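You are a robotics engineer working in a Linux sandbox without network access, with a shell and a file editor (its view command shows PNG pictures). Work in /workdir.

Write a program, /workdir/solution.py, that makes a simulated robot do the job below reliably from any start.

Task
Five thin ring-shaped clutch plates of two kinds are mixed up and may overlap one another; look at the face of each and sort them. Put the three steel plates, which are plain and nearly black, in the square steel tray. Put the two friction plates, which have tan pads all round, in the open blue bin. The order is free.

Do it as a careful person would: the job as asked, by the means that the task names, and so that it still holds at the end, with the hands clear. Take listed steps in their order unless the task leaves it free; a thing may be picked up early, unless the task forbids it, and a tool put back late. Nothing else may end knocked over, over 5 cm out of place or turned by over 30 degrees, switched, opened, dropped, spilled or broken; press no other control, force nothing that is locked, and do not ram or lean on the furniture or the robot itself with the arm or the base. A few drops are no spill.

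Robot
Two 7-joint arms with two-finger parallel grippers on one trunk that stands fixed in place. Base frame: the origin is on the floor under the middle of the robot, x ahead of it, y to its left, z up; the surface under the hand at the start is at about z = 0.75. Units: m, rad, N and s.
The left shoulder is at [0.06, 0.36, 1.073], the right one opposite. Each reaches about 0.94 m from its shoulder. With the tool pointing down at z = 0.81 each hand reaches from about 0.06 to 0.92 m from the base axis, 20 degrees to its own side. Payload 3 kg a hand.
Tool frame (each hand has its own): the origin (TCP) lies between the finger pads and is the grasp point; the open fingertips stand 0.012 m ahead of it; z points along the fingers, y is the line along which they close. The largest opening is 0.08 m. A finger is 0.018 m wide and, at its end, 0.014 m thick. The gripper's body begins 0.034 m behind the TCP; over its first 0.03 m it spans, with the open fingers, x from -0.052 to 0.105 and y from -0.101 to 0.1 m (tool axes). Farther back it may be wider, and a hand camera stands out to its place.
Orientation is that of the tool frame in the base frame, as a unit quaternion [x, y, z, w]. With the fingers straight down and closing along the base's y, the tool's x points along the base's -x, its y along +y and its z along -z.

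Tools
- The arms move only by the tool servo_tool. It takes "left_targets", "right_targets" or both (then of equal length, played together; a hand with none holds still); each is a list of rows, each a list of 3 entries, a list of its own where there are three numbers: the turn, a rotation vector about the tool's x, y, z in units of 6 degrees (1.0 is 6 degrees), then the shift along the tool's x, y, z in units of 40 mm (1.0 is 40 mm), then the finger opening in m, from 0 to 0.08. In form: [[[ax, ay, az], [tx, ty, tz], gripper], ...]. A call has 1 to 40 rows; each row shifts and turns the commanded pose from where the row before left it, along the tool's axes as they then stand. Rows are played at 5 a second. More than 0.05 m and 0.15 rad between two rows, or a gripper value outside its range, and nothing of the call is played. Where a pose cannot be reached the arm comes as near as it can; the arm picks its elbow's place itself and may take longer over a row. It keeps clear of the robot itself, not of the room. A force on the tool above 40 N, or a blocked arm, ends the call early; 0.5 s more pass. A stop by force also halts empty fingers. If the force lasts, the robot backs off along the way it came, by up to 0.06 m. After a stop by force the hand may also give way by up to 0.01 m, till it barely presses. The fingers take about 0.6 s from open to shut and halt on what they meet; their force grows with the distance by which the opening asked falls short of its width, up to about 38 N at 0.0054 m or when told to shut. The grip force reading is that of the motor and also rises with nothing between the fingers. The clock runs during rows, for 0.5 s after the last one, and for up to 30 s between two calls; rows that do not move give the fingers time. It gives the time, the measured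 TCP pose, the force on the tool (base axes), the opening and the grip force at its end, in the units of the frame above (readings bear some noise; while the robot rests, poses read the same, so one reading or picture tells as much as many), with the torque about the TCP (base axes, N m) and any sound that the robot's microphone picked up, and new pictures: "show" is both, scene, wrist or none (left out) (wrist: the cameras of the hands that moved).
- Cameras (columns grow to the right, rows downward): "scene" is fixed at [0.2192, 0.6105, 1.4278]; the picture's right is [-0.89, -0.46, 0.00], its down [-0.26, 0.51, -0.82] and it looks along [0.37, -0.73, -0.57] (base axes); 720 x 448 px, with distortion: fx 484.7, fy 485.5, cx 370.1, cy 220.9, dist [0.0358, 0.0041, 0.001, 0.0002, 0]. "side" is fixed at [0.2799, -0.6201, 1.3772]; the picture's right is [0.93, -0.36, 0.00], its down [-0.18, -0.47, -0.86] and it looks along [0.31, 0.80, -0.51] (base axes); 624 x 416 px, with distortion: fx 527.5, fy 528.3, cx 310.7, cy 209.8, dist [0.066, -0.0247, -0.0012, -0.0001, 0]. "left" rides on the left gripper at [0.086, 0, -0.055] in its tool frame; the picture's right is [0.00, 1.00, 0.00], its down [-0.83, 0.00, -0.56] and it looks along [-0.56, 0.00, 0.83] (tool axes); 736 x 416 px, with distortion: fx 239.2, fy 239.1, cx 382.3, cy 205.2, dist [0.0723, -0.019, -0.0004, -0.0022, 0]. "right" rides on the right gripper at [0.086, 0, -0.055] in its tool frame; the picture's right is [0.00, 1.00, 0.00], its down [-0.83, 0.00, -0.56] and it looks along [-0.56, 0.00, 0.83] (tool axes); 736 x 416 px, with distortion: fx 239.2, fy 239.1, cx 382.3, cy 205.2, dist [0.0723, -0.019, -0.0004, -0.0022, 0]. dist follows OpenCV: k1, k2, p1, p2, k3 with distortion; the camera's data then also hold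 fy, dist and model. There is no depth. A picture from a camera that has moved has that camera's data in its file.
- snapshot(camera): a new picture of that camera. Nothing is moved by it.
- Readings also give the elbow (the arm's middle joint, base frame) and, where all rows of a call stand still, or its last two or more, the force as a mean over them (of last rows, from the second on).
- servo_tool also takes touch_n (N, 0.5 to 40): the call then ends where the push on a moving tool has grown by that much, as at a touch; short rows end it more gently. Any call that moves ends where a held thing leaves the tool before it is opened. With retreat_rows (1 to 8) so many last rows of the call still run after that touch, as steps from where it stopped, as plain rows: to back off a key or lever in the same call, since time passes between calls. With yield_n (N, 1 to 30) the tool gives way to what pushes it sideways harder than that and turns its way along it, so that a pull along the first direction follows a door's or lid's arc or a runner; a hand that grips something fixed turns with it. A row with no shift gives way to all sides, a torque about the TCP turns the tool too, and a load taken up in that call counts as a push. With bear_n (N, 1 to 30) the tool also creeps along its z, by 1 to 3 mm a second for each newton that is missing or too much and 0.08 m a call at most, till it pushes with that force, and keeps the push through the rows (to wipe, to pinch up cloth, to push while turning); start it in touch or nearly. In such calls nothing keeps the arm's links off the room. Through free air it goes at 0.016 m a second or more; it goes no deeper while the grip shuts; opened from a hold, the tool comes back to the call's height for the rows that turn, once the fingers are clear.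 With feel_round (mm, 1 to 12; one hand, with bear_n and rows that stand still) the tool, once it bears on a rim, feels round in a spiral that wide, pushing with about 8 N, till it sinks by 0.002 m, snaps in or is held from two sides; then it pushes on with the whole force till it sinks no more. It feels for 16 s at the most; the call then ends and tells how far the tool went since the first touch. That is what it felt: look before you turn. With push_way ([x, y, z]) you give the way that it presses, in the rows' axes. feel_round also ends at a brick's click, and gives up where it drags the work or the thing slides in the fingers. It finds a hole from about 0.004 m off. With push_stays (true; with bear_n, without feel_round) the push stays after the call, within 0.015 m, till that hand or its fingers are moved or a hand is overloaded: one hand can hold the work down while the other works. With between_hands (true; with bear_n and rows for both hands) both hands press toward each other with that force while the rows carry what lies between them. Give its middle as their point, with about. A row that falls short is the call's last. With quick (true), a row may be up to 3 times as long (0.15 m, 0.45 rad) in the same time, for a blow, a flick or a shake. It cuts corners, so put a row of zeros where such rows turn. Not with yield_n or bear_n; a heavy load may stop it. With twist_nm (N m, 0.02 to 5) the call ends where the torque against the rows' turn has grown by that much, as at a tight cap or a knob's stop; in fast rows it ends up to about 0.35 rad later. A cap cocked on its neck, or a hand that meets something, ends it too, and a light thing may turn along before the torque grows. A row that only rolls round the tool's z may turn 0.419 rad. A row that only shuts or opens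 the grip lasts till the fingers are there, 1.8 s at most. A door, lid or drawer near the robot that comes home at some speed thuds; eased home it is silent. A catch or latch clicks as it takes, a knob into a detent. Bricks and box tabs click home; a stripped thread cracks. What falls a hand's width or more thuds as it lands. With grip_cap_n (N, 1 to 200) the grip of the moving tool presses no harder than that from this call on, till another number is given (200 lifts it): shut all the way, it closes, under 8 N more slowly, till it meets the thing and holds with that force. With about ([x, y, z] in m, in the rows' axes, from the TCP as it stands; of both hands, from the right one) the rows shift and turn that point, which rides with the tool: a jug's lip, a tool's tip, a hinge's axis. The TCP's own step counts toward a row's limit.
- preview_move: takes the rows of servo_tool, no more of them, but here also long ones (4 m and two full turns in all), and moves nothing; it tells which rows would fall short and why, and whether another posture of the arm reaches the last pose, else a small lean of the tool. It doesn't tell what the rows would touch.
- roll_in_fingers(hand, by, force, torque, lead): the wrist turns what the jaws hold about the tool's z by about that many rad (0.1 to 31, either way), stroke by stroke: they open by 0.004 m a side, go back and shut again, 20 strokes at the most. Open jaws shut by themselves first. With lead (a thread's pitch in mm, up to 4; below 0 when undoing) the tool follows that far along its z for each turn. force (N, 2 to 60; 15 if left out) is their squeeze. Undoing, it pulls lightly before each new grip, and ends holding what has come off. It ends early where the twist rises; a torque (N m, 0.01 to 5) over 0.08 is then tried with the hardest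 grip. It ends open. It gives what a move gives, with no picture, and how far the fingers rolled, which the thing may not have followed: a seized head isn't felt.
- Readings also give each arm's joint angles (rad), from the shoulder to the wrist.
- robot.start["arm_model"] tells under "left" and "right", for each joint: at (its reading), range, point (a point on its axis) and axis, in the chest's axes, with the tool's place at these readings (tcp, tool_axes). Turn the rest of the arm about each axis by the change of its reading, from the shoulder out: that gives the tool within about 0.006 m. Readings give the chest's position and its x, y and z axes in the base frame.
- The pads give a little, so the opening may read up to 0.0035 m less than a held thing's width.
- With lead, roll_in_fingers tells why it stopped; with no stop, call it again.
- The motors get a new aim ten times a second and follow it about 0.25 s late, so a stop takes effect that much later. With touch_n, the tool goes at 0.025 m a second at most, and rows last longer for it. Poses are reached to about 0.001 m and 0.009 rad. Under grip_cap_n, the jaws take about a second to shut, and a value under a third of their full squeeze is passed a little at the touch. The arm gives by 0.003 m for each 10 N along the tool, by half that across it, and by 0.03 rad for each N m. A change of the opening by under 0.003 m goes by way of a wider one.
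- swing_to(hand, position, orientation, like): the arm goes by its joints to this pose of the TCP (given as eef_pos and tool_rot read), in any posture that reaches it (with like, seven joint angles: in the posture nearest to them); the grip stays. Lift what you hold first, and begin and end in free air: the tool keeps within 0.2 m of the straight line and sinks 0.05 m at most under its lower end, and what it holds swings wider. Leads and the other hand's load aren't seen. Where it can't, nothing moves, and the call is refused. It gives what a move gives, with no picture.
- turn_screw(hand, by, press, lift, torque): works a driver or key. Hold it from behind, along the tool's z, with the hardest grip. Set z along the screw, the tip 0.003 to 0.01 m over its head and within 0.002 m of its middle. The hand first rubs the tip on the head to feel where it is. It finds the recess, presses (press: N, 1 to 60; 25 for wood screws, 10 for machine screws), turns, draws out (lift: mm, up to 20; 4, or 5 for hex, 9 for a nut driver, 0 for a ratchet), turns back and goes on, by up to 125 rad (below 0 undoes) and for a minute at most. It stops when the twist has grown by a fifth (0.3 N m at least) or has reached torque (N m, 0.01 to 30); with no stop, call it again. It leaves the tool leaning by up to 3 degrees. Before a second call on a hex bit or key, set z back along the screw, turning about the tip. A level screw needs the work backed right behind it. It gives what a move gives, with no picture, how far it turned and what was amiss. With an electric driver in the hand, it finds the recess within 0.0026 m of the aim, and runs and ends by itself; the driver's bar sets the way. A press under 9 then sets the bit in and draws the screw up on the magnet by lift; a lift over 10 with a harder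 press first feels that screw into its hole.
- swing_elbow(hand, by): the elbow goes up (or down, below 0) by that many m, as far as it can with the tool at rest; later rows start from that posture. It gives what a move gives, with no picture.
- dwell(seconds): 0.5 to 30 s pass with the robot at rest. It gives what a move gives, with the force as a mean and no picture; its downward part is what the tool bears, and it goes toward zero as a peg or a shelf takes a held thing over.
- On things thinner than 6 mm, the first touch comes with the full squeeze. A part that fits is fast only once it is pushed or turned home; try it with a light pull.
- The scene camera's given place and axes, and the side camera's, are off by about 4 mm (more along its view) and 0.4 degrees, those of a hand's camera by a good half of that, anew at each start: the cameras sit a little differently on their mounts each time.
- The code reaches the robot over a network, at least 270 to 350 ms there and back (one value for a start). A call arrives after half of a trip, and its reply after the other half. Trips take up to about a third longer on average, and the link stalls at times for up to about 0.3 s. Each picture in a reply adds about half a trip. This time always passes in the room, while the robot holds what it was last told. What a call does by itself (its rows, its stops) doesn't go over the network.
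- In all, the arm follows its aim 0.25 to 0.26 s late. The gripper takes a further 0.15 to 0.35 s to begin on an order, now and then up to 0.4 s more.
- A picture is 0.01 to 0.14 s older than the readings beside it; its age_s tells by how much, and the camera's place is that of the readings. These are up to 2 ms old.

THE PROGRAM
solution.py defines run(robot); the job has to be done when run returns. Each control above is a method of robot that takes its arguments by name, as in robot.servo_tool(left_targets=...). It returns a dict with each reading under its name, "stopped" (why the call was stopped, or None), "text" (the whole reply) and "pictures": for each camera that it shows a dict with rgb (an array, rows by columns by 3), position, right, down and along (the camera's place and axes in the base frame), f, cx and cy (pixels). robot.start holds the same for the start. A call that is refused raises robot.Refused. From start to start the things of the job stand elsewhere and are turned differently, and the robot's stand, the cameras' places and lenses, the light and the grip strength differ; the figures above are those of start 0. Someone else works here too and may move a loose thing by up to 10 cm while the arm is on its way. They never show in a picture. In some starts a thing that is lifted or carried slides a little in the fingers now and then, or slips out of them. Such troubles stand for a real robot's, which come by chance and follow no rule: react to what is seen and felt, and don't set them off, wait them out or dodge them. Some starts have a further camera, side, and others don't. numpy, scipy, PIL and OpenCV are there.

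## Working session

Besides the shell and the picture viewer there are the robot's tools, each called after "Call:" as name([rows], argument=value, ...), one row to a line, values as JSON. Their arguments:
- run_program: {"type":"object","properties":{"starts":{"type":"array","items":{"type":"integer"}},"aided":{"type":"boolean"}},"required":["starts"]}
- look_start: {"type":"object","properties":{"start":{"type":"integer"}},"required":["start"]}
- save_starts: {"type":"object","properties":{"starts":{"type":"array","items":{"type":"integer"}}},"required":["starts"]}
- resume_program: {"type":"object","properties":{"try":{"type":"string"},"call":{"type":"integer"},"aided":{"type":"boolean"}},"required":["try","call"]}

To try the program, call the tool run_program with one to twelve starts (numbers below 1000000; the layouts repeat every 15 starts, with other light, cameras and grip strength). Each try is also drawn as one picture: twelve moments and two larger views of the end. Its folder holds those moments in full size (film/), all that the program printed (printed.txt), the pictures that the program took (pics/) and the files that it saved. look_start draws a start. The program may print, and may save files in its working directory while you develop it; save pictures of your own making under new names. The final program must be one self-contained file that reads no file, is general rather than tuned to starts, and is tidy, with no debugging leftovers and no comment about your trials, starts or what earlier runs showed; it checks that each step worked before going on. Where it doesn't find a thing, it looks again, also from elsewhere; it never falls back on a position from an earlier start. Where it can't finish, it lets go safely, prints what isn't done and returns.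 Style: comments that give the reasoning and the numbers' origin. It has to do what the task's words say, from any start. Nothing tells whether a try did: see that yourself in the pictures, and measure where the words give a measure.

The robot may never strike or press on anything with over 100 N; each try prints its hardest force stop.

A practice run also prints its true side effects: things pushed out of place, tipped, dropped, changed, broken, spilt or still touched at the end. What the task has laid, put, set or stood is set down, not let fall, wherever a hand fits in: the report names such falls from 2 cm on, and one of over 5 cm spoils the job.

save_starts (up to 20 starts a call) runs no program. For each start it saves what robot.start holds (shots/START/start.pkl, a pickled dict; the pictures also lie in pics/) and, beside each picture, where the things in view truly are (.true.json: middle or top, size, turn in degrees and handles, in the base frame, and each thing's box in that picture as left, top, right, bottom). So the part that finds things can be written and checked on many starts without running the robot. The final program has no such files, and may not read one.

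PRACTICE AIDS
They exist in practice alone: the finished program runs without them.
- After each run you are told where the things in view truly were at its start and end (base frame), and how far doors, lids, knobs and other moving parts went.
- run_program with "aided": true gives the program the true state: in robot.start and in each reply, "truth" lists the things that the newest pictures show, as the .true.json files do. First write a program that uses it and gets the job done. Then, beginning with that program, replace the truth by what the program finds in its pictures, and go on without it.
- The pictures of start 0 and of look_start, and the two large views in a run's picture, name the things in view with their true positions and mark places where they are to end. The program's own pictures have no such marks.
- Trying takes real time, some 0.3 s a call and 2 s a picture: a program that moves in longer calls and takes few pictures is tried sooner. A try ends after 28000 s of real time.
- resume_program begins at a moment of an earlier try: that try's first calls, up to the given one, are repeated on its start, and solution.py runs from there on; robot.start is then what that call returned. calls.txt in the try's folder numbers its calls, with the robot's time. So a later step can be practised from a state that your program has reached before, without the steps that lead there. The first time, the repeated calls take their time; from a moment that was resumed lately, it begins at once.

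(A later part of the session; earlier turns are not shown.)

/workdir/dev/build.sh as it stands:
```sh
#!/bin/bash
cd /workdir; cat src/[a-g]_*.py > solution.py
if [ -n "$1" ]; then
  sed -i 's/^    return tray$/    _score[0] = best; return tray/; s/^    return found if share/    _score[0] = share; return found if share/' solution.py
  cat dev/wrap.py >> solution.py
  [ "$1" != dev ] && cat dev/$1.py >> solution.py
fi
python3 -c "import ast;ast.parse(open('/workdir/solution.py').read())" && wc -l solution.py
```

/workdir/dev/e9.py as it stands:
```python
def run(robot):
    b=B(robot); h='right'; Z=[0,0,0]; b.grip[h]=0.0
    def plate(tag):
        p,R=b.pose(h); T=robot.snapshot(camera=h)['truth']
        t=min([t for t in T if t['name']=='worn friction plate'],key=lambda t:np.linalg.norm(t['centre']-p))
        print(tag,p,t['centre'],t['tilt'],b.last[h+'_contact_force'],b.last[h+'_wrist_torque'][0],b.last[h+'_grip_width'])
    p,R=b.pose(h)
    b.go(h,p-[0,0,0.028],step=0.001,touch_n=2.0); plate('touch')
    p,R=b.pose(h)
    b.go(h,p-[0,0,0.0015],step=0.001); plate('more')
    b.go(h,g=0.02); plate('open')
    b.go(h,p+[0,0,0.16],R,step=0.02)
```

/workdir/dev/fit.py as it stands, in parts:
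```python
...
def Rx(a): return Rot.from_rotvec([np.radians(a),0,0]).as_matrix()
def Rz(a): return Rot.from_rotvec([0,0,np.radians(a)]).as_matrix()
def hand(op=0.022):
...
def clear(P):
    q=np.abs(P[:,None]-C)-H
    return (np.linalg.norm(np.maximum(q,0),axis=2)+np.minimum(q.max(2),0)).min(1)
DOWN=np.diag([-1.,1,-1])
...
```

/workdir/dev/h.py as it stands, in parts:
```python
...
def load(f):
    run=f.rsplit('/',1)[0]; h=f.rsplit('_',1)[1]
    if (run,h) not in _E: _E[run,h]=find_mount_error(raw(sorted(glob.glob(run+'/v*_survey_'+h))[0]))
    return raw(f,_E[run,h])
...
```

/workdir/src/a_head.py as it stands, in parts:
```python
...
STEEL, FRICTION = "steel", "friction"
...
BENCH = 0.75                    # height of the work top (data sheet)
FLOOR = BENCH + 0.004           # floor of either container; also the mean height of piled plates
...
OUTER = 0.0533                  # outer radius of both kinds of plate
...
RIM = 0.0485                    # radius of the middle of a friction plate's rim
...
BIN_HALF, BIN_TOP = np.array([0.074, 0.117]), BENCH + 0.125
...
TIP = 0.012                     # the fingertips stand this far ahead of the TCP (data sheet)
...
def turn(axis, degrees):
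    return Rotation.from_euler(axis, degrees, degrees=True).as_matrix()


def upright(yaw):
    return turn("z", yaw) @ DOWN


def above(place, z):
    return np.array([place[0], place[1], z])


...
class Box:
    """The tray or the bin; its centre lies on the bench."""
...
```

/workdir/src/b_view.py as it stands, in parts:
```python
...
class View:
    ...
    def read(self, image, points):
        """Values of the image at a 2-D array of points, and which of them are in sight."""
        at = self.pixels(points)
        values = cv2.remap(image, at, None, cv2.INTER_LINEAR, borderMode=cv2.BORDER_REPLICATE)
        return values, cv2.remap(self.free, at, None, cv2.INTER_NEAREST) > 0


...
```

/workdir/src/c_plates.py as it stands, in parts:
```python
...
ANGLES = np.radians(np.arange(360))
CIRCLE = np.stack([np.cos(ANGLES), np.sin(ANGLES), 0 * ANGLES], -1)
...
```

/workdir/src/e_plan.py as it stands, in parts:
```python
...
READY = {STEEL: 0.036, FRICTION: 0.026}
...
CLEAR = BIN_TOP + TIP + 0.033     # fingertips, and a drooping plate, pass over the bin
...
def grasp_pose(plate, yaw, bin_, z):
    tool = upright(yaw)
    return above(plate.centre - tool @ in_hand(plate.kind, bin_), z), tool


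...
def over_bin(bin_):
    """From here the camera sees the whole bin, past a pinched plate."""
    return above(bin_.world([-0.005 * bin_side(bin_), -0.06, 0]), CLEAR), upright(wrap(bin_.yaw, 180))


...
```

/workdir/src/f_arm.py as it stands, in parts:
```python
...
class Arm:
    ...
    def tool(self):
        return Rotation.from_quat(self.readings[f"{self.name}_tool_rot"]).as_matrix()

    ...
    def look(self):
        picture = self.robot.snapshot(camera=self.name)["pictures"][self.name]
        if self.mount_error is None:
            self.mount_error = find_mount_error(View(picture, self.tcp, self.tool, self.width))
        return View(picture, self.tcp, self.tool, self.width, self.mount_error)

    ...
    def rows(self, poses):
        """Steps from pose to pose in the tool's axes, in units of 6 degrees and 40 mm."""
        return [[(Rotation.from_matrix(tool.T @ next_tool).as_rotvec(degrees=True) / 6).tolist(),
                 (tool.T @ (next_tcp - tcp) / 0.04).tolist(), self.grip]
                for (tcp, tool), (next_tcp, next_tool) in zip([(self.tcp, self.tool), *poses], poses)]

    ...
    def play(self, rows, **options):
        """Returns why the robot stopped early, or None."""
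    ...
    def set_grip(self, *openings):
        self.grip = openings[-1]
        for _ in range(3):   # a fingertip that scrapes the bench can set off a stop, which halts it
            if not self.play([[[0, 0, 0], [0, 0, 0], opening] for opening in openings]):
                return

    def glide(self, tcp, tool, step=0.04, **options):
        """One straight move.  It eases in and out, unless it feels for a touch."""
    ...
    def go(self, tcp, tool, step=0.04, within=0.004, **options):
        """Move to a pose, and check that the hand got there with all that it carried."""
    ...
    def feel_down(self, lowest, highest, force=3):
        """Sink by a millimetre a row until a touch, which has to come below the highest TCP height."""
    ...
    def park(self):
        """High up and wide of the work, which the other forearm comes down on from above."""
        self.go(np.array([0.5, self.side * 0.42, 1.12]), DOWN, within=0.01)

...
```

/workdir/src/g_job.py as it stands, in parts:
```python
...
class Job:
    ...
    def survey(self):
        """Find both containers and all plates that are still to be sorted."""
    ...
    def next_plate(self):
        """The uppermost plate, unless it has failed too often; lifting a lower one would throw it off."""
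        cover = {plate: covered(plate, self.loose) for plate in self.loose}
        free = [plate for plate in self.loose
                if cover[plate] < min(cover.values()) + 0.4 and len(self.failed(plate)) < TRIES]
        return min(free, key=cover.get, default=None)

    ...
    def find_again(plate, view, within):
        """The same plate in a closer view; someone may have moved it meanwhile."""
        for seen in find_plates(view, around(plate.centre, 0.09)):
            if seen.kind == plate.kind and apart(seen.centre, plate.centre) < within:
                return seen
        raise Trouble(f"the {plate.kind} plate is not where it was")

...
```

View /tmp/m.png

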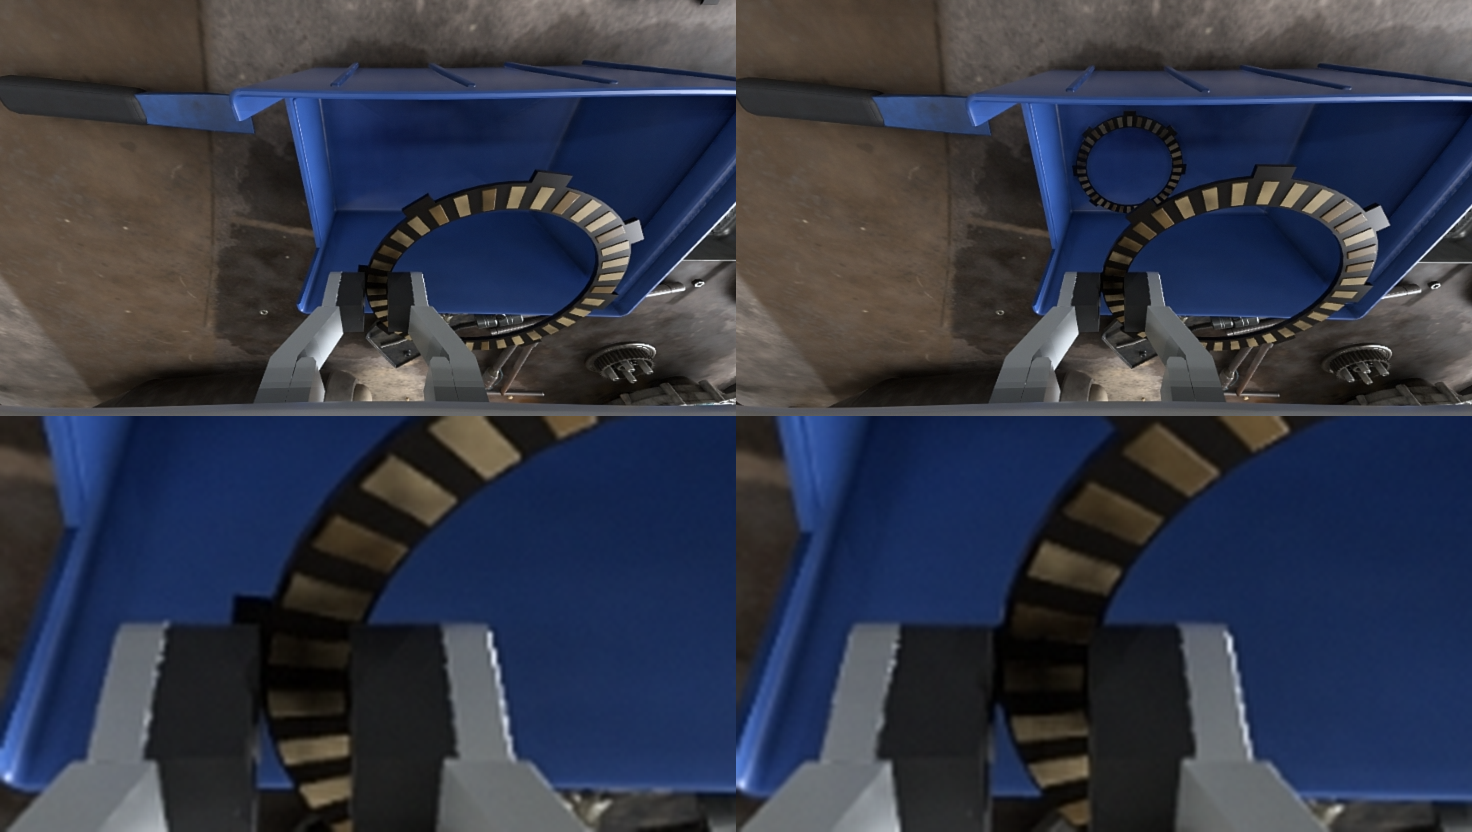

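```bash
cd /workdir && cat dev/held.py; cat dev/h.py; cat dev/geo.py | head -80; ls runs/015_start24; cat dev/base3.py | head -80
```

```text
import sys,glob,pickle,numpy as np,re
from scipy.spatial.transform import Rotation as Rot
for run in sys.argv[1:]:
    print('==',run)
    line=''
    for f in sorted(glob.glob(run+'/v*.pkl')):
        d=pickle.load(open(f,'rb')); tag=f.split('/')[-1].split('_')[1]; h=d['cam']
        if tag not in('held','via','overtray','overbin','tilted','inbin'): continue
        L=d['last']; p=np.array(L[h+'_eef_pos']); R=Rot.from_quat(L[h+'_tool_rot']).as_matrix()
        rs=[t for t in d['truth'] if t['name'] in('steel clutch plate','worn friction plate')]
        t=min(rs,key=lambda t:np.linalg.norm(t['centre']-p-R@[0,0.048,0.01]))
        c=R.T@(t['centre']-p)*1000
        if tag=='held': print(line); line=f"{h[0]} {t['name'][:5]} t{L['clock']} f{L[h+'_finger_force']}"
        line+=f" |{tag[:5]} {c[0]:.0f},{c[1]:.0f},{c[2]:.0f} t{t['tilt']} w{L[h+'_grip_width']*1000:.1f}"
    print(line)
    for l in (open(run+'/log.txt') if glob.glob(run+'/log.txt') else []):
        if 'left the tool' in l or '40 N' in l: print('   !',re.sub(r'err.* w ',' w ',l.strip())[:170])
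import pickle,glob,sys
exec(''.join(open(f).read() for f in sorted(glob.glob('/workdir/src/[a-g]_*.py'))))
np.set_printoptions(precision=2,suppress=True,linewidth=170)
_E={}
def raw(f,e=(0,0,0)):
    d=pickle.load(open(f,'rb')); L=d['last']; h=d['cam']
    v=View(d['pic'],np.array(L[h+'_eef_pos']),Rotation.from_quat(L[h+'_tool_rot']).as_matrix(),L[h+'_grip_width'],e)
    v.truth=d['truth']; v.f=f[-36:]; return v
def load(f):
    run=f.rsplit('/',1)[0]; h=f.rsplit('_',1)[1]
    if (run,h) not in _E: _E[run,h]=find_mount_error(raw(sorted(glob.glob(run+'/v*_survey_'+h))[0]))
    return raw(f,_E[run,h])
def files(*tags):
    return sorted(f for t in tags for f in glob.glob(f'/workdir/runs/00[79]_*/v*_{t}_*.pkl') if f.endswith(('left.pkl','right.pkl')))
KIND={'steel clutch plate':STEEL,'worn friction plate':FRICTION}
def thing(v,n):
    t=[t for t in v.truth if t['name']==n]; return t[0] if t else None
import numpy as np, cv2, pickle
from scipy.spatial.transform import Rotation as Rot
def proj(p,P):
    P=np.asarray(P,float); d=P-p['position']
    z=d@p['along']; x=d@p['right']/z; y=d@p['down']/z
    k1,k2,p1,p2,k3=p['dist']; r2=x*x+y*y; g=1+r2*(k1+r2*(k2+r2*k3))
    xd=x*g+2*p1*x*y+p2*(r2+2*x*x); yd=y*g+p1*(r2+2*y*y)+2*p2*x*y
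    return np.stack([p['f']*xd+p['cx'],p['fy']*yd+p['cy']],-1)
def plane(p,o,u,v,w,h,res):
    a,b=np.meshgrid(np.arange(w)*res,np.arange(h)*res)
    P=np.array(o)+a[...,None]*np.array(u)+b[...,None]*np.array(v)
    m=proj(p,P).astype(np.float32)
    return cv2.remap(p['rgb'][:,:,::-1],m[...,0],m[...,1],cv2.INTER_CUBIC)
def grid(im,o0,o1,s0,s1,res,step=0.01):
    im=im.copy();h,w=im.shape[:2];ov=im.copy()
    for k in range(-200,200):
        x=int(round((k*step-o0)*s0/res)); y=int(round((k*step-o1)*s1/res))
        if 0<=x<w:
            cv2.line(ov,(x,0),(x,h),(0,255,255),1)
            if k%2==0: cv2.putText(im,f'{k*step*1000:.0f}',(x+2,12),0,0.4,(0,0,255),1);cv2.putText(ov,f'{k*step*1000:.0f}',(x+2,12),0,0.4,(0,0,255),1)
        if 0<=y<h:
            cv2.line(ov,(0,y),(w,y),(0,255,255),1)
            if k%2==0: cv2.putText(im,f'{k*step*1000:.0f}',(2,y-2),0,0.4,(0,0,255),1);cv2.putText(ov,f'{k*step*1000:.0f}',(2,y-2),0,0.4,(0,0,255),1)
    return cv2.addWeighted(im,0.75,ov,0.25,0)
calls.txt
film
film.png
log.txt
pics
printed.txt
solution.py
v00_survey_left.pkl
v01_survey_right.pkl
v02_pick_left.pkl
v03_pick_left.pkl
v04_layintray_left.pkl
v05_countinside_left.pkl
v06_survey_left.pkl
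v07_survey_right.pkl
v08_pick_right.pkl
v09_pick_right.pkl
v10_layinbin_right.pkl
v11_countinside_right.pkl
v12_survey_left.pkl
v13_survey_right.pkl
v14_pick_left.pkl
v15_pick_left.pkl
v16_layintray_left.pkl
v17_countinside_left.pkl
v18_survey_left.pkl
v19_survey_right.pkl
v20_pick_right.pkl
v21_pick_right.pkl
v22_layinbin_right.pkl
v23_countinside_right.pkl
v24_survey_left.pkl
v25_survey_right.pkl
v26_pick_left.pkl
v27_pick_left.pkl
v28_layintray_left.pkl
v29_countinside_left.pkl
v30_survey_left.pkl
v31_survey_right.pkl
import numpy as np, cv2, pickle
from scipy.spatial.transform import Rotation as Rot
DOWN = np.array([[-1.,0,0],[0,1,0],[0,0,-1]])
def Rz(a): return Rot.from_rotvec([0,0,np.radians(a)]).as_matrix()
def Ry(a): return Rot.from_rotvec([0,np.radians(a),0]).as_matrix()
def Rx(a): return Rot.from_rotvec([np.radians(a),0,0]).as_matrix()
LOG=[]
def log(*a): LOG.append(' '.join(map(str,a))); open('log.txt','w').write('\n'.join(LOG)+'\n')
class B:
    def __init__(s, robot):
        s.r=robot; s.last=robot.start
        if 'left_eef_pos' not in s.last: s.last=robot.dwell(seconds=0.5)
        s.grip={h:min(0.08,max(0,s.last[h+'_grip_width'])) for h in ('left','right')}; s.n=0
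    def pose(s,h):
        return np.array(s.last[h+'_eef_pos']), Rot.from_quat(s.last[h+'_tool_rot']).as_matrix()
    def rows(s,h,rows,**k):
        s.last=s.r.servo_tool(**{h+'_targets':rows},show='none',**k); s.grip[h]=rows[-1][2]
        q,Q=s.pose(h)
        log(f"go {h} t={s.last['clock']} to [0] at {q} err 0 rot 0 F {s.last[h+'_contact_force']} T {s.last[h+'_wrist_torque']} w {s.last[h+'_grip_width']} f {s.last[h+'_finger_force']} stop {s.last['stopped']}")
    def go(s,h,p1=None,R1=None,g=None,step=0.04,turn=0.12,still=0,**k):
        p,R=s.pose(h)
        p1=p if p1 is None else np.array(p1,float); R1=R if R1 is None else R1
        if g is not None: s.grip[h]=g
        rv=Rot.from_matrix(R.T@R1).as_rotvec()
        n=int(max(1,np.ceil(np.linalg.norm(p1-p)/step),np.ceil(np.linalg.norm(rv)/turn)))
        w=np.ones(n)
        if n>2 and 'touch_n' not in k: w=np.r_[1/3,2/3,np.ones(n-2),2/3,1/3]
        w=w/w.sum(); rows=[]
        for f in w:
            rows.append([list(map(float,rv*f/np.radians(6))),list(map(float,R.T@(p1-p)*f/0.04)),float(s.grip[h])])
            R=R@Rot.from_rotvec(rv*f).as_matrix()
        rows+=[[[0,0,0],[0,0,0],float(s.grip[h])]]*still
        while rows:
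            s.last=s.r.servo_tool(**{h+'_targets':rows[:40]},show='none',**k); rows=rows[40:]
            if s.last['stopped']: break
        q,Q=s.pose(h)
        log(f"go {h} t={s.last['clock']} to {np.round(p1,4)} at {q} err {np.round((q-p1)*1000,1)} rot {np.degrees(Rot.from_matrix(R1.T@Q).as_rotvec()).round(2)} F {s.last[h+'_contact_force']} T {s.last[h+'_wrist_torque']} w {s.last[h+'_grip_width']} f {s.last[h+'_finger_force']} stop {s.last['stopped']}")
        return s.last
```

```bash
cd /workdir && cat > dev/inhand.py <<'E'
# pose of a pinched friction plate in the hand, from the pads' pattern in the wrist picture
exec(open('/workdir/dev/h.py').read())
def inhand(v, c0=(0,0.0485,0.009)):
    def score(p):
        R=Rotation.from_rotvec([p[3],p[4],0]).as_matrix()
        c=np.array(p[:3])
        s=0
        for r in (0.0455,0.047,0.0485,0.050,0.0515):
            pts=(c+ (r*CIRCLE)@R.T)@v.tool.T+v.tcp
            g,seen=v.read(v.grey,pts[None]); g=g[0];seen=seen[0]
            w=(g-uniform_filter1d(g,10,mode='wrap'))*seen
            s=s+(w*np.exp(-1j*36*ANGLES)).mean()
        return -abs(s)
    best=None
    for rx in (0,0.05,0.1,0.15):
      for dx in (-0.002,0,0.002):
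        p=np.array([c0[0]+dx,c0[1],c0[2]+rx*0.048,rx*np.sign(c0[1]),0])
        r=minimize(score,p,method='Nelder-Mead',options=dict(initial_simplex=np.vstack([p,p+np.diag([.001,.001,.001,.03,.03])]),maxfev=400,xatol=1e-5,fatol=1e-5))
        if best is None or r.fun<best.fun: best=r
    p=best.x; R=Rotation.from_rotvec([p[3],p[4],0]).as_matrix()
    rim=p[:3]+R@[0,-np.sign(c0[1])*RIM,0]
    return rim*1000,np.degrees(p[3:]),-best.fun
if __name__=='__main__':
  for f in sorted(glob.glob('/workdir/runs/01[4-7]_*/v*_layinbin_*.pkl')):
    v=load(f)
    if v.opening<0.005: continue
    rim,t,s=inhand(v)
    print(f[14:44],'w %.1f'%(v.opening*1000),'rim',rim.round(1),'tilt',t.round(1),'%.2f'%s)
E
python3 dev/inhand.py
```

```text
014_start15/v10_layinbin_right w 10.5 rim [1.9 3.6 8.9] tilt [-3.4  1.5] 0.53
014_start15/v22_layinbin_right w 10.5 rim [-1.8  0.3  9.5] tilt [-1.7 -0.1] 0.92
014_start22/v10_layinbin_right w 10.4 rim [0.9 0.2 6.8] tilt [0.1 1.9] 0.41
014_start22/v22_layinbin_right w 10.6 rim [0.7 0.6 8. ] tilt [-0.3  2.3] 0.43
015_start16/v10_layinbin_right w 10.5 rim [-1.8  0.9  8.8] tilt [-2.4  0. ] 0.91
015_start16/v22_layinbin_right w 9.8 rim [-3.3 -0.5  8.7] tilt [0.  0.4] 0.86
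015_start17/v10_layinbin_right w 10.2 rim [-1.9  1.9  9.5] tilt [-1.8 -0.2] 0.98
015_start17/v22_layinbin_right w 10.6 rim [0.2 0.3 8. ] tilt [-1.1  0. ] 0.98
015_start18/v10_layinbin_right w 10.3 rim [ 0.4 -0.5  8.4] tilt [-2.4  0.9] 0.92
015_start18/v22_layinbin_right w 10.4 rim [-2.5  1.3  9.9] tilt [-1.6  0.5] 0.89
015_start19/v10_layinbin_right w 10.4 rim [-1.5  0.6  9.1] tilt [-2.4  0.3] 0.94
015_start19/v22_layinbin_right w 10.4 rim [-1.7  0.5  9.8] tilt [-1.7 -0.2] 0.93
015_start20/v10_layinbin_right w 10.2 rim [-1.6  1.6  9.7] tilt [-2.3 -0. ] 0.83
015_start20/v22_layinbin_right w 10.7 rim [-0.   0.2  7.9] tilt [-1.1  0.2] 0.85
015_start21/v10_layinbin_right w 10.3 rim [-0.4  0.4  8.9] tilt [-2.1  0.7] 0.95
015_start21/v22_layinbin_right w 9.7 rim [3.8 0.  9.4] tilt [-0.   0.5] 0.91
015_start23/v10_layinbin_right w 10.3 rim [-0.9  0.1  9. ] tilt [-2.4  0.5] 0.92
015_start23/v22_layinbin_right w 9.6 rim [-2.9 -1.   8.8] tilt [0.5 0.4] 0.90
015_start24/v10_layinbin_right w 9.1 rim [-3.4 -0.4  9.6] tilt [0.9 0.6] 0.85
015_start24/v22_layinbin_right w 10.5 rim [0.4 0.2 8.7] tilt [-1.5  0.5] 0.88
015_start25/v10_layinbin_right w 10.3 rim [-2.6  0.5  9.7] tilt [-0.5 -3.8] 0.44
015_start25/v22_layinbin_right w 10.4 rim [-1.4  0.7  8.8] tilt [-1.2  0.7] 0.92
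015_start26/v10_layinbin_right w 10.4 rim [ 0.7  5.2 10.2] tilt [-3.8  1.6] 0.55
015_start26/v22_layinbin_right w 9.9 rim [-2.8  0.6  9.2] tilt [-1.   0.5] 0.87
015_start27/v10_layinbin_right w 10.5 rim [-0.2  0.4  9.1] tilt [-2.1  0.5] 0.88
015_start27/v22_layinbin_right w 10.3 rim [-0.3  0.6 10.1] tilt [-1.4  0.4] 0.88
015_start28/v10_layinbin_right w 10.3 rim [ 0.3  1.4 10. ] tilt [-2.3  0.2] 0.88
015_start28/v22_layinbin_right w 10.2 rim [1.4 0.4 9. ] tilt [-1.4  0.8] 0.87
016_start0/v14_layinbin_right. w 10.2 rim [-1.8  0.6  9.3] tilt [-2.4  0.5] 0.97
016_start0/v15_layinbin_right. w 10.2 rim [-2.7  1.  10.7] tilt [-2.5  0.2] 1.07
016_start0/v27_layinbin_right. w 10.0 rim [-1.4  0.5 10.8] tilt [-2.   0.6] 0.93
016_start0/v28_layinbin_right. w 10.0 rim [-0.   0.7 10.2] tilt [-1.6  0.4] 1.09
016_start3/v23_layinbin_right. w 10.9 rim [-2.8  1.1  9. ] tilt [-1.   0.2] 0.56
016_start3/v28_layinbin_right. w 10.4 rim [3.9 0.7 9.4] tilt [-1.5  0.5] 0.83
016_start3/v29_layinbin_right. w 10.4 rim [3.4 0.6 9.7] tilt [-1.6  0.4] 1.01
016_start3/v42_layinbin_right. w 9.5 rim [ 3.8  0.2 11. ] tilt [1.6 1.4] 1.04
016_start5/v19_layinbin_right. w 10.7 rim [ 0.4 -0.5  8.5] tilt [-2.3  0.3] 0.81
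016_start5/v20_layinbin_right. w 10.7 rim [-0.8  0.9  9.4] tilt [-2.4  0.1] 0.88
016_start5/v33_layinbin_right. w 10.2 rim [0.4 0.6 9.2] tilt [-1.5  0.8] 0.79
016_start5/v34_layinbin_right. w 10.2 rim [0.3 0.1 9.5] tilt [-1.4  0.7] 0.88
016_start5/v35_layinbin_right. w 10.2 rim [-0.3  0.   9.8] tilt [-1.5  0.5] 0.88
016_start9/v19_layinbin_right. w 10.2 rim [-1.8  0.3  9.6] tilt [-1.2  0.4] 0.67
016_start9/v20_layinbin_right. w 10.2 rim [-1.9  0.1  8.8] tilt [-0.9  0.2] 0.87
016_start9/v33_layinbin_right. w 10.4 rim [0.3 1.  8.7] tilt [-1.4  0.5] 0.87
016_start9/v34_layinbin_right. w 10.4 rim [0.4 0.8 9. ] tilt [-1.4  0.4] 0.91
017_start1/v40_layinbin_right. w 10.3 rim [0.9 0.3 9.2] tilt [-0.9  1.2] 0.87
017_start10/v14_layinbin_right w 10.2 rim [-0.2  4.4 11.5] tilt [-4.9  3.1] 0.51
017_start10/v26_layinbin_right w 10.5 rim [-1.6 -0.   7.9] tilt [-1.5  0.5] 0.94
017_start2/v14_layinbin_right. w 11.0 rim [-2.   1.5 10.1] tilt [-2.6 -0.6] 1.16
017_start2/v34_layinbin_right. w 10.5 rim [-0.4  1.5  9.8] tilt [-1.6 -0.6] 1.11
```

```bash
cd /workdir && grep -l "43\|lean\|tilt" dev/t*.py dev/e*.py dev/fit*.py; for f in dev/t12.py dev/t13.py dev/t15.py; do echo "## $f"; cat $f | cut -c1-200 | head -50; done; cat dev/truth.py | cut -c1-200; cat dev/stats.py | head -40
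```

```text
dev/t10.py
dev/e5.py
dev/e6.py
dev/e7.py
dev/e8.py
dev/e9.py
## dev/t12.py
exec(open('/workdir/dev/h.py').read())
import time
for tag in ('mid','hover'):
    E={STEEL:[],FRICTION:[]}; miss=0; Bn=[]
    for f in files(tag):
        v=load(f)
        ts=[t for t in v.truth if t['name'] in KIND]
        if not ts: continue
        aim=v.tcp-([0.03,0.02,0] if tag=='mid' else ([0,-0.048,0] if 'right' in f else 0))
        t=min(ts,key=lambda t:apart(t['centre'],aim))
        if apart(t['centre'],aim)>0.01: continue
        ps=[p for p in find_plates(v,around(aim,0.08)) if p.kind==KIND[t['name']] and apart(p.centre,aim)<0.02]
        if not ps: miss+=1; print('miss',f[-40:]); continue
        E[ps[0].kind].append([*(1000*(ps[0].centre-t['centre'])[:2]),ps[0].score])
        b=thing(v,'parts bin')
        if b and tag=='mid':
            B,sh=fit_bin([v],b['centre'],[0]); Bn.append([1000*apart(B.centre,b['centre']),abs(B.yaw),sh])
    for k in E:
        e=np.array(E[k]); print(tag,k,len(e),'mean',e.mean(0),'sd',e.std(0),'min',e.min(0),'max',e.max(0))
    if Bn: print('bin',np.percentile(Bn,[0,10,50,90,100],axis=0))
## dev/t13.py
exec(open('/workdir/dev/h.py').read())
import time
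for tag in ('held','overbin','overtray'):
    E={}
    for f in files(tag)[::2]:
        v=load(f); kind=STEEL if 'left' in f else FRICTION
        nom=np.array([0,0,0.011]) if kind==STEEL else np.array([0,RIM,0.009])
        ts=[t for t in v.truth if t['name'] in KIND]
        t=min(ts,key=lambda t:np.linalg.norm(t['centre']-v.tcp-v.tool@nom)); c=v.tool.T@(t['centre']-v.tcp)
        held=np.linalg.norm(c-nom)<0.01
        t0=time.time(); got,sc=find_held(v,kind,nom); dt=time.time()-t0
        other=FRICTION if kind==STEEL else STEEL
        E.setdefault((kind,held),[]).append([*(1000*(got-c))[[0,2]],sc,find_held(v,other,nom)[1],dt])
    for k in E: print(tag,k,len(E[k])); print(np.percentile(E[k],[0,10,50,100],axis=0))
## dev/t15.py
exec(open('/workdir/dev/h.py').read()); exec(open('/workdir/dev/truth.py').read())
rng=np.random.default_rng(0); R={0:[],1:[]}; S={0:[],1:[]}
for f in sorted(glob.glob('/workdir/runs/01[45]_*/v*_layintray_*.pkl')):
    tray,_=layout(num(f))
    offs=[(rng.uniform(0.02,0.1),rng.uniform(0,6.28),rng.uniform(-10,10)) for _ in range(3)]
    for m in (0,1):
        v=load(f)
        if m: hide(v,np.array([0,0,0.011]),0.037,0.057)
        R[m].append(find_tray([v],around(tray.centre+[0.003,0.002,0],0.01),tray.yaw+np.array([-3,0,3]))[1])
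        for r,a,y in offs: S[m].append(find_tray([v],around(tray.centre+r*np.array([np.cos(a),np.sin(a),0]),0.01),tray.yaw+y+np.array([-3,0,3]))[1])
for m in (0,1): print(m,'true',np.percentile(R[m],[0,5,25,50]),'shifted',np.percentile(S[m],[50,75,90,97,100]))
B={0:[],1:[]}
for f in sorted(glob.glob('/workdir/runs/01[45]_*/v*_layinbin_*.pkl')):
    _,b=layout(num(f))
    for m in (0,1):
        v=load(f)
        if m: hide(v,np.array([0,RIM,0.01]),0.04,0.059)
        g,sh=fit_bin([v],b.centre+[0.004,0.003,0],[0]); B[m].append([*(1000*(g.centre-b.centre)[:2]),wrap(g.yaw,360),sh])
for m in (0,1): print(m); print(np.percentile(B[m],[0,50,100],axis=0))
import json,re
def layout(s):
    T={}
    for f in glob.glob(f'/workdir/shots/{s%15}/pics/*.true.json'):
        d=json.load(open(f)); d=d if isinstance(d,list) else d.get('things',d)
        for t in d: T.setdefault(t['name'],t)
    tr=T['steel soaking tray']; b=T['parts bin']
    return Box(above(tr['centre'],BENCH),tr['yaw']%90,np.full(2,TRAY_HALF),TRAY_TOP),Box(above(b['centre'],BENCH),0,BIN_HALF,BIN_TOP)
def num(f): return int(re.search(r'start(\d+)',f).group(1))
src=open('/workdir/src/d_boxes.py').read().replace("best, tray = least, None","best, tray = 0.0, None").replace("    return tray\n","    return tray,best\n").replace("    return found if share > 2 / 3
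exec(src)
def hide(v,centre,r0,r1):
    m=np.zeros_like(v.free)
    for r,c in ((r1,1),(r0,0)):
        cv2.fillPoly(m,[v.pixels(v.tcp+(centre+r*CIRCLE[::6])@v.tool.T).astype(np.int32)],c)
    v.free=v.free*(1-m)
import sys,re,numpy as np
for run in sys.argv[1:]:
    L=open(run+'/log.txt').read().split('\n'); tag=None; S={}
    out=[]
    for i,l in enumerate(L):
        if l.startswith('LOOK'): tag=l.split()[2]
        elif 'find_tray' in l or 'fit_bin' in l:
            m=re.search(r', ([\d.]+)\)$',l); S.setdefault((l.split()[0][-3:],tag[:7]),[]).append(float(m.group(1)) if m else 0)
        elif 'find_plates' in l and tag=='countinside':
            S.setdefault(('in',''),[]).append(max([float(x) for x in re.findall(r'\)([\d.]+)',l)]+[0]))
        elif ' feel_down ' in l:
            z=float(re.search(r'([\d.]+)\s*\] w',l).group(1)); out.append(f"{z*1000-750:.1f}{'' if 'changed by' in l else '!' if 'left the' in l else '~'}")
        elif ' set_grip r' in l and ' w 0.02' in l:
            out.append('F'+l.split('F ')[1].split(']')[0].split(',')[2].strip())
        elif 'stopped' in l: out.append('STOP:'+l[:150])
    print(run[-7:],' '.join(f'{a}/{b}:{min(v):.2f}' for (a,b),v in S.items())); print('     ',' '.join(out))
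```

```bash
cd /workdir && cat > dev/t16.py <<'E'
# best lean for a given depth of the plate in the pinch
exec(open('/workdir/dev/h.py').read())
b=Box(np.array([0,0,BENCH]),0,BIN_HALF,BIN_TOP)
P=[]
def sh(xs,ys,zs):
    g=np.meshgrid(*(np.linspace(a,c,2+int((c-a)/0.002)) for a,c in (xs,ys,zs))); return np.stack(g,-1).reshape(-1,3)
x,y=BIN_HALF
for s in (-1,1):
    P+=[sh((s*x-0.004*(s>0),s*x+0.004*(s<0)),(-y,y),(0.121,0.125)), sh(sorted((s*(x-.002),s*(x-.011))),(-y,-y+.003),(0.07,0.125)), sh((s*(x-.004),)*2,(-y,y),(0.03,0.125))]
P+=[sh((-x,x),(-y,-y+0.004),(0.066,0.07)),sh((-x,x),(y-0.01,y),(0.121,0.125))]
P=np.vstack(P)+[0,0,BENCH]
parts=[((-.009,.009),(-.024,.024),(-.008,TIP)),((-.01,.01),(-.036,.036),(-.034,-.008)),((-.021,.021),(-.101,.101),(-.1,-.034)),((-.052,.112),(-.016,.016),(-.09,-.042)),((-.044,.044),(-.044,.044),(-.3,-.108))]
def room(yaw,lean,cx,cy,zin):
    tool=upright(yaw)@turn('x',lean); cz=FLOOR+OUTER*np.sin(np.radians(lean))
    tcp=np.array([cx,cy,cz])-tool@[0,RIM,zin]; q=(P-tcp)@tool; out=[]
    for p in parts:
        p=np.array(p); d=np.maximum(p[:,0]-q,q-p[:,1]); out.append((np.linalg.norm(np.maximum(d,0),axis=1)+np.minimum(d.max(1),0)).min())
    return np.array(out)
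print('now',room(14,43,-.0045,-.025,0.009)*1000)
for zin in (0.009,0.004,0.001,-0.002):
  for lean in (43,46,49,52,55,60):
    r=min((minimize(lambda p:-room(p[0],lean,p[1]/1000,p[2]/1000,zin).min(),[14,-4,cy],method='Nelder-Mead',options=dict(maxfev=150,initial_simplex=np.array([14,-4,cy])+np.vstack([np.zeros(3),np.eye(3)*5]))) for cy in (-25,-5)),key=lambda r:r.fun)
    print(zin,lean,r.x.round(1),'%.1f'%(-r.fun*1000),room(r.x[0],lean,r.x[1]/1000,r.x[2]/1000,zin)*1000)
E
python3 dev/t16.py; sed -n 1,40p dev/t10.py | cut -c1-220
```

```text
now [ 36.87  50.92  17.87 -15.9    5.93]
0.009 43 [  2.9  15.5 -39.1] -15.7 [ 25.49  41.98  32.08 -15.75  14.99]
0.009 46 [ 8.1 13.1 -5.1] -15.7 [ 40.58  40.43  24.8  -15.72  19.26]
0.009 49 [  7.8   2.7 -31.7] -15.5 [ 40.89  51.55  36.05 -15.55  17.23]
0.009 52 [13.3 -8.5  6.4] -15.3 [ 53.11  45.7   13.76 -15.32  -1.81]
0.009 55 [  0.   -4.4 -16.1] -14.7 [ 56.63  55.61  33.92 -14.74  11.75]
0.009 60 [  0.   -0.9 -44.8] -14.9 [ 46.17  59.11  48.11 -14.89  15.57]
0.004 43 [ 14.2  -1.8 -22.4] -15.9 [ 34.66  48.92  21.09 -15.91   7.55]
0.004 46 [ 19.1  -4.  -25. ] -15.9 [ 37.24  48.23   9.8  -15.87  -0.81]
0.004 49 [ 15.8  -6.6 -20.3] -15.9 [ 45.36  48.21  12.54 -15.88  -1.43]
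0.004 52 [14.2 -3.4 -4.9] -15.8 [ 52.19  51.41  18.15 -15.84   0.83]
0.004 55 [ 10.2   0.9 -20. ] -15.7 [ 51.67  52.37  29.78 -15.7    9.12]
0.004 60 [22.2 -8.8 -5.6] -15.9 [ 53.53  41.85  -1.03 -15.88 -10.81]
0.001 43 [ 14.2  -1.8 -22.4] -15.9 [ 31.98  48.42  21.59 -15.91   7.55]
0.001 46 [ 19.6  -4.7 -24.5] -15.9 [ 34.9   47.76   9.05 -15.9   -1.65]
0.001 49 [ 17.   -7.6 -21.5] -15.9 [ 41.57  47.54   9.98 -15.88  -3.4 ]
0.001 52 [ 14.8  -3.2 -26.3] -15.9 [ 42.15  52.01  17.89 -15.94   0.31]
0.001 55 [ 10.6   1.3 -19.5] -15.7 [ 50.47  51.25  29.86 -15.75   8.85]
0.001 60 [ 19.   -4.1 -25. ] -15.9 [ 50.72  48.6    9.02 -15.89  -9.23]
-0.002 43 [13.9 -3.8 -5.1] -15.9 [ 46.01  50.27  20.48 -15.9    5.81]
-0.002 46 [11.5 -5.3 -1.2] -15.9 [ 52.93  52.07  22.89 -15.91   5.76]
-0.002 49 [ 16.2  -7.3 -22. ] -15.9 [ 38.15  48.63  12.39 -15.88  -2.4 ]
-0.002 52 [ 14.8  -3.2 -26.3] -15.9 [ 39.22  51.4   18.49 -15.94   0.31]
-0.002 55 [ 10.3  -1.6 -22.5] -15.7 [ 46.68  53.97  28.1  -15.75   6.63]
-0.002 60 [ 16.5  -2.7 -25. ] -15.9 [ 50.39  51.58  15.57 -15.92  -5.76]
exec(open('/workdir/dev/h.py').read())
for tag in('survey','mid','via','overbin','afterbin','tilted'):
    A=[]
    for f in files(tag):
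        if not f.endswith('right.pkl'): continue
        v=load(f); T=thing(v,'parts bin')
        if T is None: continue
        b,s=fit_bin([v],np.add(T['centre'],[0.003,-0.003,0]),[T['yaw']+1])
        A.append(np.r_[(b.centre-T['centre'])[:2]*1000,wrap(b.yaw-T['yaw'],360),s])
    print(tag,len(A),np.percentile(A,[0,10,50,90,100],axis=0).T)
```

```bash
cd /workdir && ls /tmp/*.py /workdir/*.py /workdir/*.md 2>/dev/null; ls /tmp/bash_jobs.*/ | wc -l; ls /tmp/bash_jobs.*/$(ls /tmp/bash_jobs.*/ | head -1); grep -l "0\.112\|0\.105" dev/*.py /tmp/*.py 2>/dev/null; for f in dev/fit.py dev/fit2.py; do echo "## $f"; head -30 $f | cut -c1-200; done; grep -n "tilt\|lean" dev/e9.py | cut -c1-220
```

```text
/workdir/lst.py
/workdir/solution.py
1
pid
stderr
stdout
waiter
dev/fit.py
dev/solution_018.py
## dev/fit.py
import numpy as np
from scipy.spatial.transform import Rotation as Rot
from scipy.optimize import minimize
def boxpts(lo,hi,s=0.004):
    ax=[np.linspace(a,b,max(2,int(np.ceil((b-a)/s))+1)) for a,b in zip(lo,hi)]
    G=np.stack(np.meshgrid(*ax,indexing='ij'),-1)
    m=np.zeros(G.shape[:3],bool); m[[0,-1]]=1; m[:,[0,-1]]=1; m[:,:,[0,-1]]=1
    return G[m]
def Ry(a): return Rot.from_rotvec([0,np.radians(a),0]).as_matrix()
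def Rx(a): return Rot.from_rotvec([np.radians(a),0,0]).as_matrix()
def Rz(a): return Rot.from_rotvec([0,0,np.radians(a)]).as_matrix()
def hand(op=0.022):
    P=[boxpts([-0.021,-0.101,-0.1],[0.021,0.101,-0.034],0.006),
       boxpts([-0.052,-0.016,-0.08],[-0.028,0.016,-0.042])]
    cam=boxpts([-0.014,-0.014,-0.026],[0.014,0.014,0.0],0.003)@Ry(-34).T+[0.086,0,-0.055]
    br=boxpts([-0.03,-0.004,-0.004],[0.03,0.004,0.004],0.003)@Ry(-21).T+[0.056,0,-0.083]
    P+=[cam,br]
    for s in (1,-1):
        P.append(boxpts([-0.009,op/2,-0.005],[0.009,op/2+0.014,0.012])*[1,s,1])
        P.append(boxpts([-0.01,op/2+0.005,-0.034],[0.01,op/2+0.026,-0.012])*[1,s,1])
    a=np.linspace(0,2*np.pi,40,endpoint=False)
    for z in np.arange(-0.108,-0.26,-0.008):
        P.append(np.c_[0.044*np.cos(a),0.044*np.sin(a),np.full(40,z)])
    return np.vstack(P)
def ring(side=1,flat=False):
    a=np.linspace(0,2*np.pi,48,endpoint=False)
    if flat:
        c=np.array([0,0,0.048+0.003]); return c,c+np.c_[0.056*np.cos(a),0*a,0.056*np.sin(a)]
    c=np.array([0,side*0.048,0.0105]); return c,c+np.c_[0.057*np.cos(a),0.057*np.sin(a),0*a]
# bin frame: origin on table under middle, open front to -y
## dev/fit2.py
from fit import *
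import sys
HP=hand(0.02)
for alpha in (0,-3):
  a=np.linspace(0,2*np.pi,48,endpoint=False)
  RP=(np.c_[0.057*np.cos(a),0.048+0.057*np.sin(a),0*a])@Rx(alpha).T+[0,0,0.012]; c=RP.mean(0)
  for psi in (30,35,40,45):
    def ev(x,full=False):
        R=Rz(x[2])@DOWN@Rx(psi)@Ry(x[3]); r=(RP-c)@R.T; z=0.0035-r[:,2].min()
        t=np.array([x[0]/1000,x[1]/1000,z])-R@c
        P=HP@R.T+t; P=P[P[:,2]<0.15]; Q=RP@R.T+t
        ch=min(clear(P+[0,0,d]).min() for d in (0,0.015,0.03,0.05)); cr=clear(Q).min()
        return (ch*1000,cr*1000,z*1000-5) if full else -min(ch,cr)*1000
    best=[]
    for x0 in ([-5,-20,0,0],[-5,-20,-10,-3],[-5,-20,10,-3],[-7,-20,5,13]):
        x=np.array(x0,float)
        r=minimize(ev,x,method='Nelder-Mead',options=dict(maxfev=160,initial_simplex=np.vstack([x,x+np.diag([2,8,5,2])])))
        best.append((r.fun,r.x))
    for f,x in sorted(best,key=lambda b:b[0])[:2]: print(alpha,psi,x.round(1),np.round(ev(x,True),1))
6:        print(tag,p,t['centre'],t['tilt'],b.last[h+'_contact_force'],b.last[h+'_wrist_torque'][0],b.last[h+'_grip_width'])
```

```bash
cd /workdir/dev && sed -n 30,50p fit.py | cut -c1-200 && cat > fit3.py <<'E'
import sys
src=open('fit.py').read(); exec(src[:src.index('if __name__')] if 'if __name__' in src else src)
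from multiprocessing import Pool
HP=hand(0.02)
a=np.linspace(0,2*np.pi,48,endpoint=False)
def job(arg):
    zin,psi=arg
    RP=(np.c_[0.055*np.cos(a),0.0485+0.055*np.sin(a),0*a])+[0,0,zin+0.003]; c=RP.mean(0)
    def ev(x,full=False):
        R=Rz(x[2])@DOWN@Rx(psi); r=(RP-c)@R.T; z=0.0035-r[:,2].min()
        t=np.array([x[0]/1000,x[1]/1000,z])-R@c
        P=HP@R.T+t; P=P[P[:,2]<0.15]; Q=RP@R.T+t
        ch=min(clear(P+[0,0,d]).min() for d in (0,0.015,0.03,0.05)); cr=clear(Q).min()
        if full:
            down=max(d for d in np.arange(-0.01,0.04,0.001) if all(clear(P-[0,0,e]).min()>0 for e in np.arange(-0.01,d+1e-6,0.001)))
            return (ch*1000,cr*1000,z*1000,down*1000)
        return -min(ch,cr)*1000
    best=[]
    for x0 in ([-4.5,-25,14],[-5,-20,5],[-5,-35,0]):
        x=np.array(x0,float)
        r=minimize(ev,x,method='Nelder-Mead',options=dict(maxfev=120,initial_simplex=np.vstack([x,x+np.diag([2,8,5])])))
        best.append((r.fun,r.x))
    f,x=min(best,key=lambda b:b[0])
    return zin,psi,x.round(1),np.round(ev(x,True),1),np.round(ev([-4.5,-25,14],True),1)
with Pool(4) as p:
    for r in p.imap(job,[(z,s) for z in (0.009,0.002,-0.001) for s in (43,47,51,55)]): print(*r)
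E
nproc; time python3 fit3.py
```

```text
# bin frame: origin on table under middle, open front to -y
BOX=[([-0.073,-0.117,0],[-0.068,0.117,0.125]),([0.068,-0.117,0],[0.073,0.117,0.125]),
     ([-0.073,0.11,0],[0.073,0.117,0.125]),([-0.073,0.10,0.11],[0.073,0.117,0.125]),
     ([-0.073,-0.118,0],[0.073,-0.11,0.071]),([-0.073,-0.117,0],[-0.062,-0.112,0.125]),([0.062,-0.117,0],[0.073,-0.112,0.125])]
C=np.array([(np.array(a)+b)/2 for a,b in BOX]);H=np.array([(np.array(b)-a)/2 for a,b in BOX])
def clear(P):
    q=np.abs(P[:,None]-C)-H
    return (np.linalg.norm(np.maximum(q,0),axis=2)+np.minimum(q.max(2),0)).min(1)
DOWN=np.diag([-1.,1,-1])
if __name__=='__main__':
    import sys
    HP=hand(); c,RP=ring(1,sys.argv[1]=='flat'); A=np.vstack([HP,RP]); want=float(sys.argv[2])
    rng=np.random.default_rng(0); res=[]
    def pose(x):
        R=Rz(x[2])@DOWN@Rx(x[3])@Ry(x[4]); return np.array([x[0]/1000,x[1]/1000,x[5]/1000])-R@c,R
    def f(x):
        t,R=pose(x); P=A@R.T+t; Q=P[P[:,2]<0.14]
        cl=clear(Q).min(); fl=min(P[len(HP):,2].min()-0.004,P[:len(HP),2].min()-0.004-want)
        out=max(0,abs(x[0])-20)+max(0,abs(x[1])-60)
        return x[5]+8000*max(0,want-cl)+8000*max(0,-fl)+5*out
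    for k in range(40):
2
0.009 43 [ -5.3 -49.3  17.1] [ 8.8  8.8 41.  11. ] [ 8.2  9.3 41.  10. ]
0.009 47 [ -4.4 -32.5  16.6] [ 9.9  9.9 43.7 12. ] [ 5.7  9.4 43.7 12. ]
0.009 51 [ -3.6 -34.2  16.2] [10.8 10.8 46.2 11. ] [ 3.5  9.5 46.2 11. ]
0.009 55 [ -3.3 -45.7  15.9] [11.1 11.1 48.6 11. ] [ 1.7  9.6 48.6 11. ]
0.002 43 [ -8.2 -31.3  17.9] [ 6.  6. 41.  6.] [ 4.9  9.3 41.   5. ]
0.002 47 [ -7.2 -32.1  17.3] [ 7.2  7.2 43.7  8. ] [ 6.2  9.4 43.7  6. ]
0.002 51 [ -6.8 -44.8  16.9] [ 7.7  7.7 46.2  8. ] [ 6.9  9.5 46.2  7. ]
0.002 55 [ -6.8 -36.6  16.7] [ 7.8  7.8 48.6  8. ] [ 6.9  9.6 48.6  7. ]
-0.001 43 [-10.  -15.6  18.2] [ 4.3  4.3 41.   5. ] [ 2.7  9.3 41.   3. ]
-0.001 47 [ -9.  -23.7  17.7] [ 5.5  5.5 43.7  5. ] [ 4.1  9.4 43.7  4. ]
-0.001 51 [ -8.3 -33.1  17.3] [ 6.2  6.2 46.2  6. ] [ 5.   9.5 46.2  5. ]
-0.001 55 [ -8.3 -47.1  16.6] [ 6.3  6.3 48.6  6. ] [ 5.1  9.6 48.6  5. ]
real	0m59.959s
user	1m34.110s
sys	0m22.302s
```

```bash
cd /workdir && cp -r src dev/src_018 && cat > dev/x1.py <<'E'

# ---- experiment: draw the rim over the bench's edge
def run(robot):
    job = Job(robot); job.done[STEEL] = 1
    job.survey(); plate = job.next_plate(); left, arm = job.arms; left.park()
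    yaw = -60
    print(plate.kind, plate.centre)
    arm.go(np.array([min(plate.centre[0] + 0.03, 0.68), plate.centre[1], 0.96]), DOWN @ turn("y", 20), within=0.01)
    plate = job.find_again(plate, arm.look(), 0.012)
    arm.grip = READY[plate.kind]
    arm.go(*grasp_pose(plate, yaw, job.bin, CLEAR))
    arm.go(*grasp_pose(plate, yaw, job.bin, 0.83))
    plate.centre = (plate.centre + job.find_again(plate, arm.look(), 0.006).centre) / 2
    arm.go(*grasp_pose(plate, yaw, job.bin, BENCH + TIP + 0.014), 0.005, within=0.0012, touch_n=6)
    arm.feel_down(BENCH + TIP - 0.005, BENCH + TIP + 0.01)
    (x0, y, level), tool = arm.tcp, upright(yaw)
    arm.glide(above(arm.tcp, level + 0.0005), tool)
    arm.set_grip(0.016); arm.look()
    for k in range(1, 20):
        x = x0 - 0.006 * k
        path = [(x - 0.001, level + 0.0005), (x, level + 0.0005)] + [(x, level - d) for d in np.arange(0, 0.0071, 0.001)]
        if not arm.play(arm.rows([(np.array([a, y, z]), tool) for a, z in path]), touch_n=4): break
        if k % 4 == 0: arm.look()
    arm.look()
    arm.load = FRICTION
    arm.set_grip(0.0); arm.look()
    arm.go(above(arm.tcp, arm.tcp[2] + 0.025), tool, 0.007); arm.look()
    arm.go(above(arm.tcp, CLEAR), arm.tool, 0.025)
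    arm.go(*over_bin(job.bin), 0.025); arm.look()
E
dev/build.sh x1
```

```text
901 solution.py
```

Call:
resume_program(try="018_start31", call=28, aided=true)

```text
start 31: the program ran to its end; ended at 114 s after 29 calls; force stops 0; side effects: friction plate is still touched; picture: runs/019_start31/film.png
truly, at the start (base frame, m): steel clutch plate middle [0.499, -0.16, 0.754], turned -90.0 degrees; steel soaking tray middle [0.687, 0.078, 0.77], turned -180.0 degrees; worn friction plate middle [0.499, -0.11, 0.754], turned -90.0 degrees; parts bin middle [0.665, -0.181, 0.812], turned 0.0 degrees; steel clutch plate middle [0.499, -0.06, 0.754], turned -90.0 degrees; worn friction plate middle [0.499, -0.01, 0.753], turned -90.0 degrees; steel clutch plate middle [0.499, 0.04, 0.751], turned -90.0 degrees; low round stool middle [0.816, 0.353, 0.833], turned -90.0 degrees; wire brush middle [0.515, -0.47, 0.77], turned 88.0 degrees; small nut middle [0.854, 0.193, 0.752], turned -80.0 degrees
truly, at the end (base frame, m): steel clutch plate middle [0.698, 0.088, 0.755], turned -45.0 degrees; steel soaking tray middle [0.688, 0.077, 0.77], turned -180.0 degrees; worn friction plate middle [0.654, -0.193, 0.913], turned -32.0 degrees; parts bin middle [0.665, -0.181, 0.812], turned 0.0 degrees; steel clutch plate middle [0.497, -0.059, 0.754], turned -88.0 degrees; worn friction plate middle [0.499, -0.01, 0.753], turned -90.0 degrees; steel clutch plate middle [0.499, 0.04, 0.751], turned -90.0 degrees; oil spinner cup middle [0.835, -0.156, 0.76], turned -90.0 degrees; used clutch spring middle [0.838, -0.107, 0.762], turned -123.0 degrees; blue plastic scraper middle [0.624, -0.444, 0.761], turned 85.0 degrees; wire brush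 middle [0.515, -0.47, 0.77], turned 88.0 degrees; clutch lifter plate middle [0.882, -0.134, 0.774], turned -112.0 degrees; used clutch spring middle [0.848, -0.091, 0.762], turned -123.0 degrees; black side panel middle [0.903, -0.149, 0.762], turned -90.0 degrees; used clutch spring middle [0.858, -0.075, 0.762], turned -123.0 degrees; primary drive gear middle [0.889, -0.121, 0.76], turned -90.0 degrees
friction [ 0.498 -0.11   0.754]
```

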